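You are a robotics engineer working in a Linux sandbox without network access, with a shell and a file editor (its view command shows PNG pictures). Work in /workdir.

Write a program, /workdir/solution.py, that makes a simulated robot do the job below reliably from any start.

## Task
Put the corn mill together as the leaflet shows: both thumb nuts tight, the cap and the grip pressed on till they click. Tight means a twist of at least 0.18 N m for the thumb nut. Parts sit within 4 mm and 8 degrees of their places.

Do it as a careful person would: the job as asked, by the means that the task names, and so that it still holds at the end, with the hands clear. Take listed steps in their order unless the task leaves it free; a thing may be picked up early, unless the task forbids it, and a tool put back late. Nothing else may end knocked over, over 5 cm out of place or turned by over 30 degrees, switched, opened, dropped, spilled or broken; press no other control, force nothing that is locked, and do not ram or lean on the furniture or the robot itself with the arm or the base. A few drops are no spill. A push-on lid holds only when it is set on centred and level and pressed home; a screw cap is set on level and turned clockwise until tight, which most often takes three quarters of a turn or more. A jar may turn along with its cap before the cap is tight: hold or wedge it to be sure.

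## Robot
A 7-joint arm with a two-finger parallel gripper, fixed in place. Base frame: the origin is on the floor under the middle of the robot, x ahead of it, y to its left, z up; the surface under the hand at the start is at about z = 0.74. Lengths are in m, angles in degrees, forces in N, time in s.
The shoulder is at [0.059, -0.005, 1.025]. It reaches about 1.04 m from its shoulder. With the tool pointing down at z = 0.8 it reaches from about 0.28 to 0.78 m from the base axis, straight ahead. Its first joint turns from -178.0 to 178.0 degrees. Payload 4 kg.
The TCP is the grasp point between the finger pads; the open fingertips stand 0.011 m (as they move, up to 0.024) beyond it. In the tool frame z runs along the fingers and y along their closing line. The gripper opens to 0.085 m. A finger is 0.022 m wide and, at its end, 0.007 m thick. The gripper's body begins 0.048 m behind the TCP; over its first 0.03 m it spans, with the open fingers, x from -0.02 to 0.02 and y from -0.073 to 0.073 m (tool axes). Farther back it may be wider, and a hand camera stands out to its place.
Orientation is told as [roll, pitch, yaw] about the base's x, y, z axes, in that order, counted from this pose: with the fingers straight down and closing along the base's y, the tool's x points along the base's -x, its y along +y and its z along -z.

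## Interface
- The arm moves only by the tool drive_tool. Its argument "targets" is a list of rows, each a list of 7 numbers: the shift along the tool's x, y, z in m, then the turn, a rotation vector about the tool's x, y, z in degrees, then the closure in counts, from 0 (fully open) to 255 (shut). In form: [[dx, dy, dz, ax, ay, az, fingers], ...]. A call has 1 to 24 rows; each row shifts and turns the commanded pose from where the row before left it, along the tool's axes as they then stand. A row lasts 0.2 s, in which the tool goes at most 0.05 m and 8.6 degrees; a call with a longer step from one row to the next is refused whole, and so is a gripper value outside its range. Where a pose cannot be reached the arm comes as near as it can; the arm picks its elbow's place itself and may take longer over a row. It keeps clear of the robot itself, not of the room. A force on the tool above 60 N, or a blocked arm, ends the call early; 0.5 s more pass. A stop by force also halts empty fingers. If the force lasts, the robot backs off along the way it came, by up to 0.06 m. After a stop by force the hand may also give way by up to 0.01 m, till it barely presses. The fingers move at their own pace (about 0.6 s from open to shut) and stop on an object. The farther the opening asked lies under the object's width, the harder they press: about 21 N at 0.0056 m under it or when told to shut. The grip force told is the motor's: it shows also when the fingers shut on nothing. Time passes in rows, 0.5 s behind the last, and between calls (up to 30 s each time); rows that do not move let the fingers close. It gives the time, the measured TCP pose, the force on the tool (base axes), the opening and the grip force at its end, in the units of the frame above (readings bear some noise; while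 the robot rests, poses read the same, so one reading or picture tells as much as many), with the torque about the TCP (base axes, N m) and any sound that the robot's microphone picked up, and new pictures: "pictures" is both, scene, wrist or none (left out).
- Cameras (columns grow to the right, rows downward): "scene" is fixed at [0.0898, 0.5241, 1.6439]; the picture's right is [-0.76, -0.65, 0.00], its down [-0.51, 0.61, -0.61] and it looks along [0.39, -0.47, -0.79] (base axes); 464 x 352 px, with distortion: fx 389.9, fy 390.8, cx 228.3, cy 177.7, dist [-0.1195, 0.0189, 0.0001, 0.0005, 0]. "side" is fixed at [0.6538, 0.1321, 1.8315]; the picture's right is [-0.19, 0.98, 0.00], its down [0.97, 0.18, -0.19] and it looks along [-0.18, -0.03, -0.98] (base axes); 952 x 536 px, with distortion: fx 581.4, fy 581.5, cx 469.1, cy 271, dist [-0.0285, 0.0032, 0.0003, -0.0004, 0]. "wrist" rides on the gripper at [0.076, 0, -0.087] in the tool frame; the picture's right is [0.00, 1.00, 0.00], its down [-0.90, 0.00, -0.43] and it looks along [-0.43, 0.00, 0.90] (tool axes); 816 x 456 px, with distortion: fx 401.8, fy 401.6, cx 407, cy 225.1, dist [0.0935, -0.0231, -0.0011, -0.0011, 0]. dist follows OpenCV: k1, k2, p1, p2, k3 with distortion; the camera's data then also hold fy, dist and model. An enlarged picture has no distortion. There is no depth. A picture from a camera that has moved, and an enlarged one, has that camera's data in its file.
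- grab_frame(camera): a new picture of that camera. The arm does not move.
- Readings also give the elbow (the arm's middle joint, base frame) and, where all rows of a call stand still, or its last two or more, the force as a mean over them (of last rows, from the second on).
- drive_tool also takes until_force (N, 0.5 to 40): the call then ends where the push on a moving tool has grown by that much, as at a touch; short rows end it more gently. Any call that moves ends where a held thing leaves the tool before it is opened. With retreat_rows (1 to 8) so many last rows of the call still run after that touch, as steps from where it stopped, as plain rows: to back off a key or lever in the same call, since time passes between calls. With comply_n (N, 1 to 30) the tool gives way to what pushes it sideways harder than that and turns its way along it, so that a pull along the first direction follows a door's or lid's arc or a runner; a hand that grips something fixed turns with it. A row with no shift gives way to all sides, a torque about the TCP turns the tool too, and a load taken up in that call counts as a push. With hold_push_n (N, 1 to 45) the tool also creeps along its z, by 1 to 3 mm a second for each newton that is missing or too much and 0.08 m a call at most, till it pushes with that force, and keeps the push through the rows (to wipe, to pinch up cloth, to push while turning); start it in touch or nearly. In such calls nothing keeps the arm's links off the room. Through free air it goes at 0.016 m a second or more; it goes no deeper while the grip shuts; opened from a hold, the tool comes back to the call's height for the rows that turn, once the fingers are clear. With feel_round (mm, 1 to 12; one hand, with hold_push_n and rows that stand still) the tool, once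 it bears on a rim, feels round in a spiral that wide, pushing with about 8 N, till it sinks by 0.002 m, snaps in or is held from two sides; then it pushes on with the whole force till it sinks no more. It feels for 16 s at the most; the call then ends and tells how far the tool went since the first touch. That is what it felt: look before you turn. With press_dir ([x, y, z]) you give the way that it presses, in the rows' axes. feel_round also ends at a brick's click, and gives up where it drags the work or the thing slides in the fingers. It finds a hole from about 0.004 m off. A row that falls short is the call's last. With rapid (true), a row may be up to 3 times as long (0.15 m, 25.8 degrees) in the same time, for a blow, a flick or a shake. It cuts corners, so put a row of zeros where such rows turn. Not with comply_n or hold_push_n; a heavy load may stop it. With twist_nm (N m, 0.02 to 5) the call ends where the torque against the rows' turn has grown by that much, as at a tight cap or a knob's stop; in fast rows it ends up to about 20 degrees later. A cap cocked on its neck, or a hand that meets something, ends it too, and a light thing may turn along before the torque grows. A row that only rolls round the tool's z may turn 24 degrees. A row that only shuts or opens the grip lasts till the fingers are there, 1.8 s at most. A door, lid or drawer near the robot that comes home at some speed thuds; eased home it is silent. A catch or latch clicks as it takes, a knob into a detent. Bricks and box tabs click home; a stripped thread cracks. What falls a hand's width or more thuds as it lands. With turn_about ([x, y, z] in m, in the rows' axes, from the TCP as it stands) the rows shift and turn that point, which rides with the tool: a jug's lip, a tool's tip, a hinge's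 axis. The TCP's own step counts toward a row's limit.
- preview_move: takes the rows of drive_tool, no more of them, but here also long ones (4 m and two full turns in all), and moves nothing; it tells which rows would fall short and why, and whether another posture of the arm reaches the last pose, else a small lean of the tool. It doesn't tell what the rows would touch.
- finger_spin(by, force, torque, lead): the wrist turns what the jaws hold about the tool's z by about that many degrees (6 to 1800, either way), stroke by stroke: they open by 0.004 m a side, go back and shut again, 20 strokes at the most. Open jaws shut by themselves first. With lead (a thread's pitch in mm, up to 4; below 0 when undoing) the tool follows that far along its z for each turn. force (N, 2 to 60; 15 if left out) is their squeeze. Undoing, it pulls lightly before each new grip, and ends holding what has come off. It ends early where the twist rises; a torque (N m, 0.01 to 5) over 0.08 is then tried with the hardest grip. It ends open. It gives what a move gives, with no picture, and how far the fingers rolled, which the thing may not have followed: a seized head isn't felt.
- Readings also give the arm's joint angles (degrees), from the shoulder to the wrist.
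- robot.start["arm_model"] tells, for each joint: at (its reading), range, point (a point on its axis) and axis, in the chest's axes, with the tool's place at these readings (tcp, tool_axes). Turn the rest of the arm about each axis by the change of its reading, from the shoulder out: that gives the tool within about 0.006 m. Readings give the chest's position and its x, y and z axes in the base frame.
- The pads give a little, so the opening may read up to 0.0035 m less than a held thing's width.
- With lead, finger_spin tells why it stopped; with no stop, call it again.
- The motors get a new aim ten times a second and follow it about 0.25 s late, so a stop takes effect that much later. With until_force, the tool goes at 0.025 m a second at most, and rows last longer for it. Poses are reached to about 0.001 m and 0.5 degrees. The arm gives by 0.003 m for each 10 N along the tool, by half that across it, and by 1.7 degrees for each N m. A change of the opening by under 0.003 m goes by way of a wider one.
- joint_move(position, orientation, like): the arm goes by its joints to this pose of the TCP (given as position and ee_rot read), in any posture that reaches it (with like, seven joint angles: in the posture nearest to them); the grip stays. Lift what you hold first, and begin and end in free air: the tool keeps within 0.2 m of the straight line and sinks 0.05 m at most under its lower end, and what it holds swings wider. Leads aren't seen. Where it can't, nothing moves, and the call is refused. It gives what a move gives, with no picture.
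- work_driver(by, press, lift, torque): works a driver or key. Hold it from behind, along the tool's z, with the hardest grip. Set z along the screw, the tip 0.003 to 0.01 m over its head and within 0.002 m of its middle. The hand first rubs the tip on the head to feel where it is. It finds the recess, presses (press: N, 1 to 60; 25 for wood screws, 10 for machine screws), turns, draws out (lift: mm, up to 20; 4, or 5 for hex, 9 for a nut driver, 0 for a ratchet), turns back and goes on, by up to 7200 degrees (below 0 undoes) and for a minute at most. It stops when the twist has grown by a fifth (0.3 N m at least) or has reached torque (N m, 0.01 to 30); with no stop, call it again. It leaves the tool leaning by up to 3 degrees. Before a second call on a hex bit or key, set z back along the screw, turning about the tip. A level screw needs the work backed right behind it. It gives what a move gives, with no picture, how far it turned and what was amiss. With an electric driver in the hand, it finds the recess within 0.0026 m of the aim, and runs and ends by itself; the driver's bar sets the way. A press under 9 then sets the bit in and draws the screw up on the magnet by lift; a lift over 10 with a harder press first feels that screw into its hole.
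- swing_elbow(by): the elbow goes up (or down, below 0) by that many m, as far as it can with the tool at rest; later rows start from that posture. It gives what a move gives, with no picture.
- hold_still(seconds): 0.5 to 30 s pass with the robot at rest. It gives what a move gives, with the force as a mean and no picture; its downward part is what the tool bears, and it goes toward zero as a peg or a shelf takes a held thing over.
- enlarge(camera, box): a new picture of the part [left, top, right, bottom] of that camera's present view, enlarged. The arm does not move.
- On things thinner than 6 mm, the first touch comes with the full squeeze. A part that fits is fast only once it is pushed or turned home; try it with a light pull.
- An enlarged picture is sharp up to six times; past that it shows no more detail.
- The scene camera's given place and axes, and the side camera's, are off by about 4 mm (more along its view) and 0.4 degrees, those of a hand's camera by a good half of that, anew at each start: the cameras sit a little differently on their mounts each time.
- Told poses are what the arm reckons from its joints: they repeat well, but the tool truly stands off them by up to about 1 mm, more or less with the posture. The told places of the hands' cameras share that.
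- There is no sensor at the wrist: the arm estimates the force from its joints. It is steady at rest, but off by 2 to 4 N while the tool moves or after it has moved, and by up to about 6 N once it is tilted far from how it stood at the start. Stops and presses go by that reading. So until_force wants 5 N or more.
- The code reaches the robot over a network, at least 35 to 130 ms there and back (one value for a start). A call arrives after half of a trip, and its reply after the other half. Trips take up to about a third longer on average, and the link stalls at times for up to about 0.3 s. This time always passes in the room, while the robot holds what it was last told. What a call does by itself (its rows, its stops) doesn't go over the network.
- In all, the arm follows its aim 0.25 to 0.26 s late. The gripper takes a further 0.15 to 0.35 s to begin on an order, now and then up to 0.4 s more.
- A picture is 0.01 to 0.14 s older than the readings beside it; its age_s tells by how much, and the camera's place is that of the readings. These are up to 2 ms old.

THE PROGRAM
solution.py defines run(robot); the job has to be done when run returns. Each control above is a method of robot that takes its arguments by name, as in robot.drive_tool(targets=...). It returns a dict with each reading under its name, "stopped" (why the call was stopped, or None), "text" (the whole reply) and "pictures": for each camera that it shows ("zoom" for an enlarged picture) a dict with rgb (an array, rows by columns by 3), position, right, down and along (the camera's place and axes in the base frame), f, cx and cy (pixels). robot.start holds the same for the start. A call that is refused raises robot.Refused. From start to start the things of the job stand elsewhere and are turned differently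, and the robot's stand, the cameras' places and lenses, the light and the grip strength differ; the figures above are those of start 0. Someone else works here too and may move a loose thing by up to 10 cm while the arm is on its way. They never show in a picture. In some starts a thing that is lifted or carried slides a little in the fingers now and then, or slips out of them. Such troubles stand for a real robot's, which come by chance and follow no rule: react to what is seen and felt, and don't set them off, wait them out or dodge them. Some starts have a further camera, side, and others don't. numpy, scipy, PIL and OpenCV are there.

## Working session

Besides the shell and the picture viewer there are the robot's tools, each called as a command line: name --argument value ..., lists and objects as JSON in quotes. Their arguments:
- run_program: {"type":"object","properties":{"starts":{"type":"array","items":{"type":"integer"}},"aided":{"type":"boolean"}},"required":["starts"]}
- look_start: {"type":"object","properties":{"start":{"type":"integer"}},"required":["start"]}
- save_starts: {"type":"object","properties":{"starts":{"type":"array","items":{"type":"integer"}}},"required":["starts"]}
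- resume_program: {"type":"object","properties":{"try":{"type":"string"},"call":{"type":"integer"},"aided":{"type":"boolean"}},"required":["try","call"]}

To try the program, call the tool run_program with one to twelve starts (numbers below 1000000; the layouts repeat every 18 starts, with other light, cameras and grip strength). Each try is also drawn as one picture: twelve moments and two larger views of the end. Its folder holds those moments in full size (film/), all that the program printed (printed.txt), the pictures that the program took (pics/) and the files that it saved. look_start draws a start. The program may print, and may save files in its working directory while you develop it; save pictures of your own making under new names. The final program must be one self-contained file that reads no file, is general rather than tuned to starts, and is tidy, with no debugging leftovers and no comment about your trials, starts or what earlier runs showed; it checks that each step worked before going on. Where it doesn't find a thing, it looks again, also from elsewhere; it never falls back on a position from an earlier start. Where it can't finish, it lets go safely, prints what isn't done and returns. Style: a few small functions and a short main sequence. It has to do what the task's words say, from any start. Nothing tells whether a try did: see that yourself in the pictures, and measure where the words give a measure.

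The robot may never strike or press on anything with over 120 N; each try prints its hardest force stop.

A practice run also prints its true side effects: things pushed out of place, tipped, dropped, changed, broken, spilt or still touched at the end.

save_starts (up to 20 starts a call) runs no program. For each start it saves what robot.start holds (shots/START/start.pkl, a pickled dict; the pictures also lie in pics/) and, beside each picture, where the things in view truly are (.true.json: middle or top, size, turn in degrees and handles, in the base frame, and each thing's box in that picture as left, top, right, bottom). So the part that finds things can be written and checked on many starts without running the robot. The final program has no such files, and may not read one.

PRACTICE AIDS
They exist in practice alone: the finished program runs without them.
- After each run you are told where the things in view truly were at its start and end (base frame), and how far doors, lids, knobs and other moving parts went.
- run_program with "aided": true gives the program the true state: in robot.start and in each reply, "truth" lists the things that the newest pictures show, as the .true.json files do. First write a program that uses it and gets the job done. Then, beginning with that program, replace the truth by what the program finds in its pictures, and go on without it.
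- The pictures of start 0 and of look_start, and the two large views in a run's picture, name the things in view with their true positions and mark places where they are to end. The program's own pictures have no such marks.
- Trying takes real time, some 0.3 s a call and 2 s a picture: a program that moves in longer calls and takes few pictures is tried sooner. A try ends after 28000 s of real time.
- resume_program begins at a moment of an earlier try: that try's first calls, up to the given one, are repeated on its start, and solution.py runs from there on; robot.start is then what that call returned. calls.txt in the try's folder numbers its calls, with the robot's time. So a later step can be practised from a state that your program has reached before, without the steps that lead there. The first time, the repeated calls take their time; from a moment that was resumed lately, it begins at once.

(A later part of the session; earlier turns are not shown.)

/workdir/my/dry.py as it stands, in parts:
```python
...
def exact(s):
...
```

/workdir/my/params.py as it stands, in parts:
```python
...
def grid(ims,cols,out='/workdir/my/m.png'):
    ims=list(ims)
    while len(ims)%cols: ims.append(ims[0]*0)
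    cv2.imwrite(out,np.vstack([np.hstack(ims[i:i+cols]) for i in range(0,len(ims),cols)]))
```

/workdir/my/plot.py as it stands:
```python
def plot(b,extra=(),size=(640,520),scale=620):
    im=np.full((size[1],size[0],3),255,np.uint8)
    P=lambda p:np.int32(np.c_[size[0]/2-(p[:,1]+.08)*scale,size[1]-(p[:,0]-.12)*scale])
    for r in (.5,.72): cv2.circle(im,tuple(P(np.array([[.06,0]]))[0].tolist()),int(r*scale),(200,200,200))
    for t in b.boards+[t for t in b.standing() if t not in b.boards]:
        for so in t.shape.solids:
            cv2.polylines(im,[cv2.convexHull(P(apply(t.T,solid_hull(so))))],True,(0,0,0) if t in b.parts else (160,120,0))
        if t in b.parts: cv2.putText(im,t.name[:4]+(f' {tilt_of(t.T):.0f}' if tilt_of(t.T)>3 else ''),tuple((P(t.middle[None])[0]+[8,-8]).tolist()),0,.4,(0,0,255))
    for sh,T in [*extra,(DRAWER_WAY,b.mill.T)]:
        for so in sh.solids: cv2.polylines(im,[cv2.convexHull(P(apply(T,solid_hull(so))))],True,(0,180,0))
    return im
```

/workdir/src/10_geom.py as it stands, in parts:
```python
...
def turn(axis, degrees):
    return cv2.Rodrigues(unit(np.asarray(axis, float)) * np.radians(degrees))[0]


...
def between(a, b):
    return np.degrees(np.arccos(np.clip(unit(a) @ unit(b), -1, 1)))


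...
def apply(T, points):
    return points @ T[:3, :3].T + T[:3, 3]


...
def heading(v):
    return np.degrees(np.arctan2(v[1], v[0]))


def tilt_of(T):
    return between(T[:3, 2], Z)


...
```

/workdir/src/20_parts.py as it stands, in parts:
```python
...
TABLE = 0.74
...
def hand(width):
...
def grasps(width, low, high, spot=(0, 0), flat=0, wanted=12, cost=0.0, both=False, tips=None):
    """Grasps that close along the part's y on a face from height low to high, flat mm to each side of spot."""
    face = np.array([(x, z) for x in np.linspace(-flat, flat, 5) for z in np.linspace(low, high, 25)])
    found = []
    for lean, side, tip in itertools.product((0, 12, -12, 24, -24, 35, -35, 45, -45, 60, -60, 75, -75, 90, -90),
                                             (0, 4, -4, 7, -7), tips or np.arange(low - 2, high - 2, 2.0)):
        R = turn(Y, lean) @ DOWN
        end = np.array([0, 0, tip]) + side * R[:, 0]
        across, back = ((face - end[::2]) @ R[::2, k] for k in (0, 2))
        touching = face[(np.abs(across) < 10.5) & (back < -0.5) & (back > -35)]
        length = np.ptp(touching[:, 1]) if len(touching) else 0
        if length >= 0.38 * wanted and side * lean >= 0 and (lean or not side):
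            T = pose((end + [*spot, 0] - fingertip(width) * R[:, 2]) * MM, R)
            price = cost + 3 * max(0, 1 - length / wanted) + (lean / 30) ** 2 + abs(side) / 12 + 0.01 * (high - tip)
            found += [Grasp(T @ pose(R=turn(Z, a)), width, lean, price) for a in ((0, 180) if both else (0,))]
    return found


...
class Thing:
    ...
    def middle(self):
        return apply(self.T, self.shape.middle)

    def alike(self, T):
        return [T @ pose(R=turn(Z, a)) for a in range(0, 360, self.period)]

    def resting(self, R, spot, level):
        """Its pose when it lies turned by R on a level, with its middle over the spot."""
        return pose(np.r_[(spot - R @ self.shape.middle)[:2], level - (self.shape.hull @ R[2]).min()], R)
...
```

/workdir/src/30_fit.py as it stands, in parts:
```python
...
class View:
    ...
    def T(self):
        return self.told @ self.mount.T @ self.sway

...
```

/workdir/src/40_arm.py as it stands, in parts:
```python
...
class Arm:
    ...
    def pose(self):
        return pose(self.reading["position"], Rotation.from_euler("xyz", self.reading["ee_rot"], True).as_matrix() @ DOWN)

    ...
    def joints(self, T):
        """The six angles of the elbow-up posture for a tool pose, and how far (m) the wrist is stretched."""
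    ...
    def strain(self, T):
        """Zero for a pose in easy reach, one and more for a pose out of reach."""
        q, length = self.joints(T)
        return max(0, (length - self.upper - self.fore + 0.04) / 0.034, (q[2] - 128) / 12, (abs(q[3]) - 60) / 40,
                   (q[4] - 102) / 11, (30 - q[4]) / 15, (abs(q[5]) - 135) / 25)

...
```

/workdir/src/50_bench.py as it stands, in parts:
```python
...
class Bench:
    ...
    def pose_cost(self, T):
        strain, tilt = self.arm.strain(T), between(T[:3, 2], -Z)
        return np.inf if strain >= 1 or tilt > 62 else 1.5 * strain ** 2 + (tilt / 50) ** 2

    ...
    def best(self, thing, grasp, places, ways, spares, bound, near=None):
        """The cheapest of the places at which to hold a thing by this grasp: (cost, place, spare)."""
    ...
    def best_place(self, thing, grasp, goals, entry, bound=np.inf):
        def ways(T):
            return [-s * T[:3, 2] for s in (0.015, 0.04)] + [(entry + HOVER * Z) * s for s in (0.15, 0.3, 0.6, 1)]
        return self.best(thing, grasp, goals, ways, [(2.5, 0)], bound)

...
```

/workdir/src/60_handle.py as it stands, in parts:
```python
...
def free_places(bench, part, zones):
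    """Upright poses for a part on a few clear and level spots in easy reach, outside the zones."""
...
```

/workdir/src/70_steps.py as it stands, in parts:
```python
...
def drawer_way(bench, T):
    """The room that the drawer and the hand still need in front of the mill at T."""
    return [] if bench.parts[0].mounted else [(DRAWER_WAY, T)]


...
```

View /workdir/my/m.png

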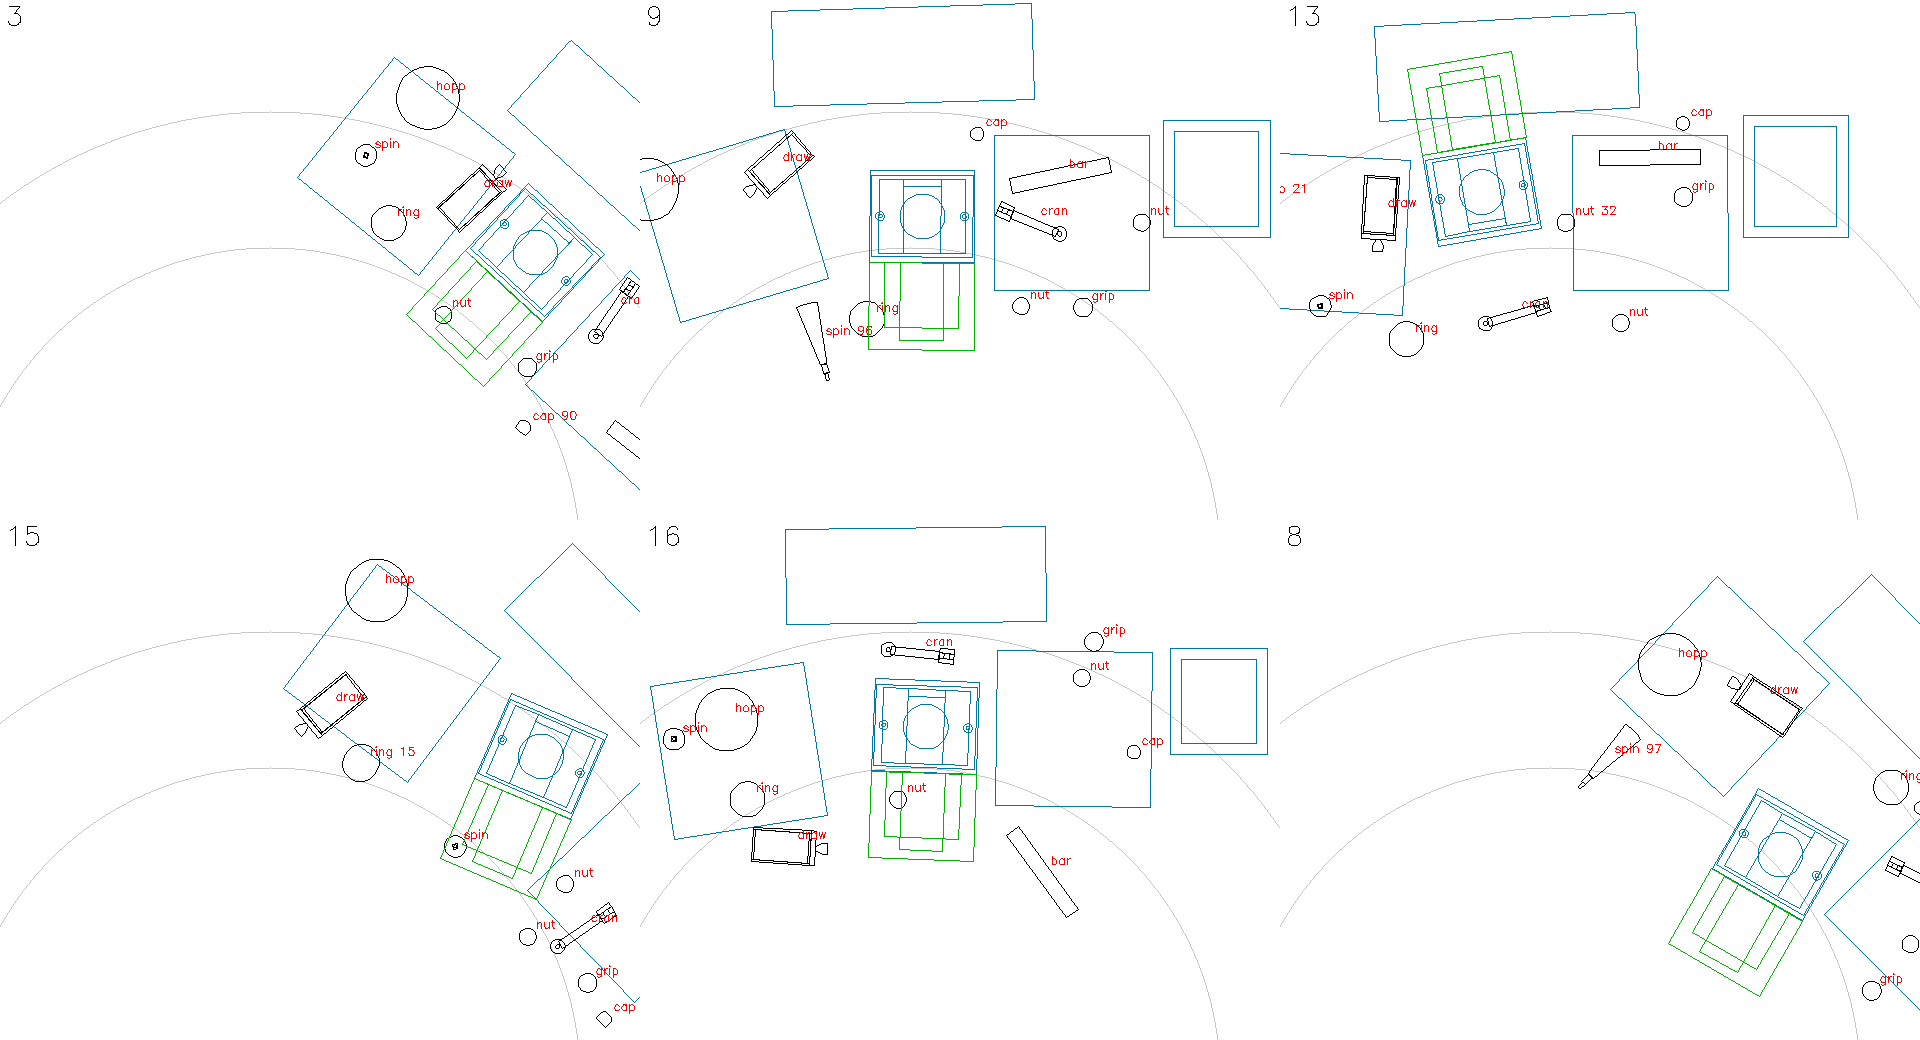

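```bash
cd /workdir && cat > my/d8.py <<'E'
import sys; a=sys.argv[1:]; sys.argv=sys.argv[:1]
exec(open('/workdir/my/dry.py').read()); exec(open('/workdir/my/plot.py').read())
import collections
for x in a:
    s,i=map(int,x.split(':')); b=exact(s); p=b.parts[i]
    print(s%18,p.name,p.middle.round(3),'r %.3f'%np.linalg.norm((p.middle-b.arm.shoulder)[:2]),'tilt %.0f'%tilt_of(p.T),'yaw %.0f'%(heading(p.T[:3,0])-heading(p.middle-b.arm.shoulder)))
    ways=lambda T:[-s*T[:3,2] for s in (.012,.03,.06)]+[.02*Z]
    goals=free_places(b,p,drawer_way(b,b.mill.T)); print('  spots',[g[:3,3].round(2).tolist() for g in goals[::12]])
    st=collections.defaultdict(lambda:[0,0,0,0,99,99])
    for g in p.grasps:
        e=st[g.lean]; e[0]+=1
        if min(b.pose_cost(T@g.T) for T in p.alike(p.T))<np.inf:
            e[1]+=1; c,start,sp=b.best(p,g,p.alike(p.T),ways,[(7,0),(3.5,.6)],np.inf)
            if start is not None:
                e[2]+=1; e[4]=round(min(e[4],c+g.cost),1); c2,goal,_=b.best_place(p,g,goals,0*Z)
                if goal is not None: e[3]+=1; e[5]=round(min(e[5],c+c2+g.cost),1)
    print('  ',{k:v for k,v in st.items() if v[1]})
E
python3 my/d8.py 21:0 21:5 21:6 21:8 27:2 33:4 33:8 34:7 26:2 26:8 26:4 2>&1 | sed 's/np.float64//g'
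```

```text
3 drawer [ 0.646 -0.331  0.772] r 0.673 tilt 0 yaw 72
  spots []
   {0: [30, 15, 1, 0, (3.0), 99], 12: [92, 92, 0, 0, 99, 99], 24: [96, 96, 0, 0, 99, 99], 35: [96, 2, 0, 0, 99, 99]}
3 nut [ 0.286 -0.686  0.76 ] r 0.722 tilt 0 yaw 72
  spots [[0.21, -0.48, 0.74], [0.5, -0.2, 0.74], [0.33, -0.49, 0.75], [0.31, -0.36, 0.74]]
   {0: [4, 4, 0, 0, 99, 99], 12: [12, 12, 0, 0, 99, 99], -12: [12, 12, 0, 0, 99, 99], 24: [12, 12, 0, 0, 99, 99], -24: [12, 12, 0, 0, 99, 99], 35: [12, 12, 0, 0, 99, 99], -35: [12, 12, 0, 0, 99, 99], 45: [12, 12, 0, 0, 99, 99], -45: [12, 12, 0, 0, 99, 99], 60: [12, 12, 0, 0, 99, 99], -60: [12, 12, 0, 0, 99, 99]}
3 nut [ 0.451 -0.279  0.748] r 0.480 tilt 0 yaw 35
  spots [[0.5, -0.2, 0.74], [0.21, -0.48, 0.74], [0.62, -0.07, 0.74], [0.54, -0.14, 0.74]]
   {0: [4, 4, 4, 4, (0.1), (0.1)], 12: [12, 12, 11, 11, (0.6), (0.6)], -12: [12, 12, 11, 11, (0.6), (0.6)], 24: [12, 12, 9, 9, (1.6), (1.8)], -24: [12, 12, 9, 9, (1.6), (1.8)], 35: [12, 12, 6, 6, (2.8), (3.3)], -35: [12, 12, 6, 6, (2.8), (3.3)], 45: [12, 12, 6, 6, (4.3), (5.1)], -45: [12, 12, 6, 6, (4.0), (4.8)], 60: [12, 12, 4, 4, (7.0), (8.6)], -60: [12, 12, 0, 0, 99, 99]}
3 cap [ 0.27  -0.409  0.751] r 0.460 tilt 90 yaw 188
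  spots [[0.27, -0.43, 0.74], [0.21, -0.48, 0.74], [0.5, -0.2, 0.74], [0.31, -0.36, 0.74]]
   {45: [18, 18, 0, 0, 99, 99], -45: [18, 18, 0, 0, 99, 99], 60: [18, 18, 18, 3, (4.5), (7.8)], -60: [18, 18, 0, 0, 99, 99], 75: [15, 15, 15, 0, (6.6), 99], -75: [15, 15, 10, 0, (7.0), 99]}
9 spindle [0.406 0.149 0.751] r 0.377 tilt 96 yaw 45
  spots [[0.42, 0.31, 0.74], [0.53, 0.17, 0.75], [0.46, 0.19, 0.74], [0.51, 0.25, 0.75]]
   {60: [21, 21, 0, 0, 99, 99], -60: [21, 21, 0, 0, 99, 99], 75: [14, 14, 1, 0, (10.1), 99], -75: [14, 14, 1, 0, (10.1), 99]}
15 bar [ 0.405 -0.739  0.754] r 0.816 tilt 8 yaw 65
  spots []
   {}
15 cap [ 0.155 -0.54   0.751] r 0.548 tilt 90 yaw 31
  spots [[0.14, -0.57, 0.74], [0.34, -0.32, 0.74], [0.48, -0.23, 0.74], [0.22, -0.43, 0.74]]
   {45: [18, 18, 0, 0, 99, 99], 60: [18, 18, 18, 3, (4.5), (7.7)], -60: [18, 18, 18, 0, (5.5), 99], 75: [15, 15, 15, 0, (6.6), 99], -75: [15, 15, 15, 0, (6.8), 99]}
16 crank [ 0.744 -0.012  0.755] r 0.684 tilt 0 yaw 85
  spots [[0.37, -0.37, 0.74], [0.55, -0.22, 0.75], [0.42, -0.47, 0.74]]
   {0: [22, 22, 0, 0, 99, 99], 12: [70, 70, 0, 0, 99, 99], -12: [70, 70, 0, 0, 99, 99], 24: [70, 70, 0, 0, 99, 99], -24: [70, 70, 0, 0, 99, 99], 35: [70, 70, 0, 0, 99, 99], -35: [70, 70, 0, 0, 99, 99], 45: [72, 42, 0, 0, 99, 99], -45: [72, 72, 0, 0, 99, 99], -60: [72, 10, 0, 0, 99, 99]}
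8 spindle [ 0.571 -0.09   0.75 ] r 0.519 tilt 97 yaw -87
  spots [[0.53, -0.08, 0.74], [0.51, -0.16, 0.74], [0.48, -0.23, 0.74], [0.61, -0.1, 0.74]]
   {45: [21, 21, 0, 0, 99, 99], -45: [21, 21, 0, 0, 99, 99], 60: [21, 21, 2, 2, (7.4), (8.8)], -60: [21, 21, 2, 2, (7.4), (8.8)], 75: [14, 14, 5, 0, (8.5), 99], -75: [14, 14, 5, 0, (8.5), 99]}
8 cap [ 0.494 -0.598  0.749] r 0.739 tilt 0 yaw 54
  spots [[0.49, -0.2, 0.74], [0.25, -0.44, 0.74], [0.48, -0.12, 0.74], [0.31, -0.5, 0.75]]
   {12: [18, 18, 0, 0, 99, 99], -12: [18, 18, 0, 0, 99, 99], 24: [18, 18, 0, 0, 99, 99], -24: [18, 18, 0, 0, 99, 99], 35: [18, 18, 0, 0, 99, 99], -35: [18, 18, 0, 0, 99, 99], 45: [18, 18, 0, 0, 99, 99], -45: [18, 18, 0, 0, 99, 99], 60: [18, 18, 0, 0, 99, 99], -60: [18, 18, 0, 0, 99, 99]}
8 bar [ 0.36  -0.765  0.756] r 0.822 tilt 8 yaw 215
  spots [[0.47, -0.16, 0.74]]
   {24: [150, 28, 0, 0, 99, 99], -24: [150, 28, 0, 0, 99, 99], 35: [150, 120, 16, 5, (3.3), (4.5)], -35: [150, 120, 16, 5, (3.3), (4.5)], 45: [150, 150, 18, 2, (3.9), (6.6)], -45: [150, 150, 18, 2, (3.9), (6.6)], 60: [150, 150, 0, 0, 99, 99], -60: [150, 150, 0, 0, 99, 99]}
```

```bash
cd /workdir && python3 - <<'E'
p='src/20_parts.py'; s=open(p).read()
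s=s.replace("        if length >= 0.38 * wanted and side * lean >= 0 and (lean or not side):","        if length >= 0.38 * wanted and (side * lean > 0 or not side or abs(lean) >= 45):")
s=s.replace('''    def alike(self, T):
        return''','''    def alike(self, T):
        """The poses that look like T; for a round thing that leans, one of them has its y level."""
        if self.period < 90 and 2 < tilt_of(T) < 178:
            T = T @ pose(R=turn(Z, heading(T[2, :2])))
        return''')
open(p,'w').write(s)
E
cat > my/d9.py <<'E'
import sys; a=sys.argv[1:]; sys.argv=sys.argv[:1]
exec(open('/workdir/my/dry.py').read()); exec(open('/workdir/my/plot.py').read())
ims=[]
for x in a:
    s,i=map(int,x.split(':')); b=exact(s); p=b.parts[i]; print(s%18,p.name,'axis',p.T[:3,2].round(2),'az %.0f'%heading(p.middle-b.arm.shoulder)); best=None
    for lean in sorted({g.lean for g in p.grasps}):
        c=[]
        for g in p.grasps:
            if g.lean!=lean: continue
            for T in p.alike(p.T):
                T=T@g.T
                if between(T[:3,2],-Z)<62:
                    st=b.arm.strain(T); low=apply(T,hand(round(g.width+7)).hull)[:,2].min()-TABLE
                    gap=b.gap(hand(round(g.width+7)),T,.01,[p],False) if st<1.3 and low>0 else -1
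                    c.append((min(low,gap,(1-st)*.01),st,low,gap,T,g))
        if c:
            m,st,low,gap,T,g=max(c,key=lambda c:c[0]); print(f'   lean {lean} strain {st:.2f} low {low*1e3:.1f} gap {gap*1e3:.1f} tilt {between(T[:3,2],-Z):.0f} q',b.arm.joints(T)[0].round(), 'cost %.1f'%g.cost)
            if best is None or m>best[0]: best=(m,T,g)
    im=plot(b,[(hand(round(best[2].width+7)),best[1])],size=(950,600),scale=700); ims.append(im)
grid(ims,2)
E
rm -f my/m.png; python3 my/d9.py 21:5 26:8 27:2 33:4
```

```text
3 nut axis [-0.  0.  1.] az -72
   lean -60 strain 0.06 low -25.4 gap -1000.0 tilt 60 q [-95.  83.  37.  61.  80.  61.] cost 4.1
   lean -45 strain 0.70 low 10.8 gap -5.5 tilt 45 q [-58.  58.  87. -88.  31. -55.] cost 4.1
   lean -35 strain 0.95 low 15.2 gap -3.6 tilt 35 q [ -66.   54.   86.  -60.   16. -100.] cost 2.9
   lean -24 strain 0.39 low 18.7 gap -4.9 tilt 24 q [ -68.   56.   71.  -17.   31. -145.] cost 2.4
   lean -12 strain 0.91 low 20.8 gap -6.2 tilt 12 q [ -70.   63.   51.   -5.   55. -158.] cost 2.2
   lean 0 strain 0.90 low 21.6 gap -8.4 tilt 0 q [ -72.   77.   19.    0.   85. -147.] cost 1.4
   lean 12 strain 0.00 low 20.8 gap -6.2 tilt 12 q [-70.  63.  51.  -5.  55.  22.] cost 2.2
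   lean 24 strain 0.00 low 18.7 gap -4.9 tilt 24 q [-68.  56.  71. -17.  31.  35.] cost 2.4
   lean 35 strain 0.95 low 15.2 gap -3.6 tilt 35 q [-66.  54.  86. -60.  16.  80.] cost 2.9
   lean 45 strain 0.70 low 10.8 gap -5.5 tilt 45 q [-58.  58.  87. -88.  31. 125.] cost 4.1
   lean 60 strain 0.66 low 15.2 gap -9.0 tilt 60 q [-50.  67.  77. -86.  55. 138.] cost 5.9
8 cap axis [-0. -0.  1.] az -54
   lean -60 strain 0.45 low -38.2 gap -1000.0 tilt 60 q [-76.  74.  64.  78.  59.  49.] cost 4.1
   lean -45 strain 0.00 low 5.5 gap 1.3 tilt 45 q [-36.  74.  45. -50.  66. -72.] cost 4.6
   lean -35 strain 0.00 low 6.1 gap 1.2 tilt 35 q [-40.  72.  43. -39.  65. -83.] cost 3.5
   lean -24 strain 0.03 low 3.9 gap -0.0 tilt 24 q [-44.  72.  38. -25.  67. -94.] cost 2.2
   lean -12 strain 1.11 low 0.1 gap 0.2 tilt 12 q [-49.  83.   9. -12.  88. -93.] cost 0.3
   lean 0 strain 1.34 low 2.4 gap -1000.0 tilt 0 q [-54.  86.   0.   0.  94. 126.] cost 0.1
   lean 12 strain 1.11 low 0.1 gap 0.2 tilt 12 q [-49.  83.   9. -12.  88.  87.] cost 0.3
   lean 24 strain 0.03 low 3.9 gap -0.0 tilt 24 q [-44.  72.  38. -25.  67.  86.] cost 2.2
   lean 35 strain 0.00 low 6.1 gap 1.2 tilt 35 q [-40.  72.  43. -39.  65.  97.] cost 3.5
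   lean 45 strain 0.00 low 5.5 gap 1.3 tilt 45 q [-36.  74.  45. -50.  66. 108.] cost 4.6
   lean 60 strain 0.53 low 0.7 gap -3.4 tilt 60 q [-32.  72.  68. -81.  57. 132.] cost 5.1
9 spindle axis [-0.96 -0.27 -0.11] az 23
   lean -75 strain 1.06 low 3.4 gap 10.0 tilt 26 q [  43.   37.  135. -102.   23.  127.] cost 8.4
   lean -60 strain 1.39 low -9.4 gap -1000.0 tilt 56 q [ -26.   65.  145.  109.   62. -156.] cost 5.2
   lean -45 strain 2.79 low -10.3 gap -1000.0 tilt 58 q [-17.  92. 161. 132. 106. 159.] cost 3.1
   lean -35 strain 3.15 low -2.9 gap -1000.0 tilt 61 q [  52.  109.  164. -130.  137. -120.] cost 1.9
   lean 35 strain 3.15 low -36.9 gap -1000.0 tilt 61 q [  52.  109.  164. -130.  137.   60.] cost 1.9
   lean 45 strain 3.32 low -14.3 gap -1000.0 tilt 51 q [  43.   93.  168. -154.  126.   34.] cost 3.1
   lean 60 strain 2.72 low -0.4 gap -1000.0 tilt 36 q [  33.   53.  160. -169.   68.   10.] cost 5.2
   lean 75 strain 1.06 low 3.4 gap 10.0 tilt 26 q [  43.   37.  135. -102.   23.  -53.] cost 8.4
15 bar axis [ 0.1  -0.11  0.99] az -65
   lean -60 strain 1.98 low -13.4 gap -1000.0 tilt 54 q [-84.  96.   0.  55.  85.  94.] cost 4.0
   lean -45 strain 2.33 low 5.9 gap -1000.0 tilt 39 q [-80.  91.   0.  39.  87. 102.] cost 2.3
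   lean -35 strain 2.74 low 7.5 gap -1000.0 tilt 30 q [-77.  89.   0.  30.  89. 106.] cost 1.4
   lean -24 strain 3.34 low 9.5 gap -1000.0 tilt 19 q [-73.  87.   0.  19.  93. 110.] cost 0.7
   lean -12 strain 4.10 low 9.7 gap -1000.0 tilt 8 q [-68.  86.   0.   8.  97. 114.] cost 0.2
   lean 0 strain 4.95 low 7.8 gap -1000.0 tilt 8 q [-64.  86.   0.  -3. 102. 116.] cost 0.1
   lean 12 strain 5.87 low 7.5 gap -1000.0 tilt 19 q [-60.  87.   0. -13. 107. 118.] cost 0.2
   lean 24 strain 6.80 low 7.3 gap -1000.0 tilt 30 q [-57.  89.   0. -23. 112. 118.] cost 0.7
   lean 35 strain 7.60 low 5.6 gap -1000.0 tilt 41 q [-54.  91.   0. -32. 116. 118.] cost 1.4
   lean 45 strain 8.29 low 4.2 gap -1000.0 tilt 51 q [-52.  94.   0. -40. 120. 116.] cost 2.3
   lean 60 strain 1.98 low 3.8 gap -1000.0 tilt 54 q [-84.  96.   0.  55.  85. -86.] cost 4.0
```

View /workdir/my/m.png

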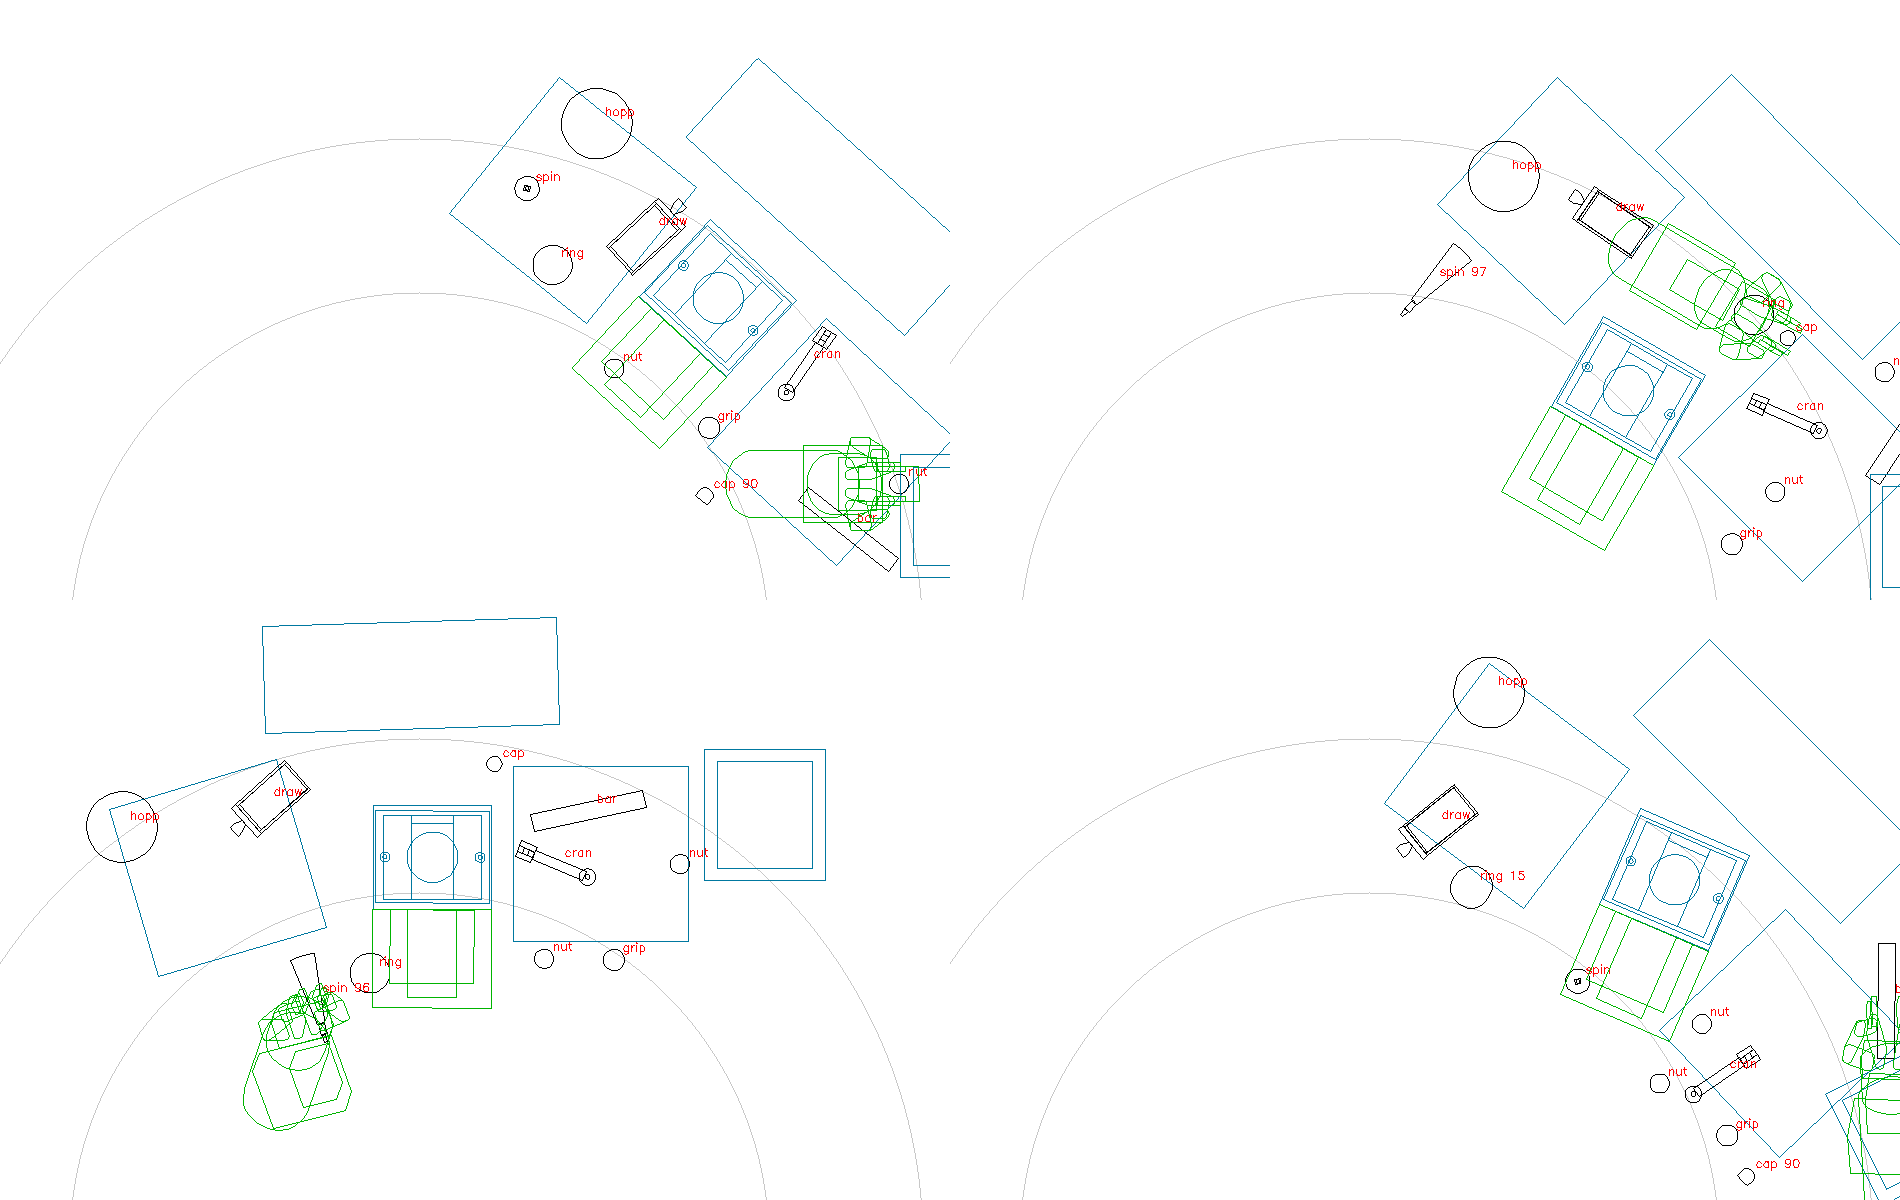

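```bash
cd /workdir && wc -l src/*.py && ls my
```

```text
   10 src/00_head.py
  240 src/10_geom.py
  146 src/20_parts.py
  152 src/30_fit.py
  127 src/35_search.py
  151 src/40_arm.py
  141 src/50_bench.py
  235 src/55_look.py
  170 src/60_handle.py
  245 src/70_steps.py
   44 src/80_main.py
 1661 total
__pycache__
base.py
build.sh
c1.py
c2.py
cache_18.pkl
cache_19.pkl
cache_20.pkl
cache_21.pkl
cache_22.pkl
cache_23.pkl
cache_24.pkl
cache_25.pkl
cache_26.pkl
cache_27.pkl
cache_28.pkl
cache_29.pkl
cache_30.pkl
cache_31.pkl
cache_32.pkl
cache_33.pkl
cache_34.pkl
cache_35.pkl
col.pkl
d1.py
d2.py
d3.py
d4.py
d5.py
d6.py
d7.py
d8.py
d9.py
data.py
dev.py
dry.py
exact_18.pkl
exact_19.pkl
exact_20.pkl
exact_21.pkl
exact_22.pkl
exact_23.pkl
exact_24.pkl
exact_25.pkl
exact_26.pkl
exact_27.pkl
exact_28.pkl
exact_29.pkl
exact_30.pkl
exact_31.pkl
exact_32.pkl
exact_33.pkl
exact_34.pkl
exact_35.pkl
exp1.py
exp2.py
exp3.py
exp4.py
exp5.py
exp6.py
expbase.py
leaf.png
m.png
mont.py
mount9.pkl
o1.txt
o2.txt
params.py
plot.py
seed.py
side_0.png
side_1.png
side_2.png
t1.py
t10.py
t2.py
t3.py
t4.py
t5.py
t6.py
t7.py
t8.py
t9.py
truth.py
z.py
```

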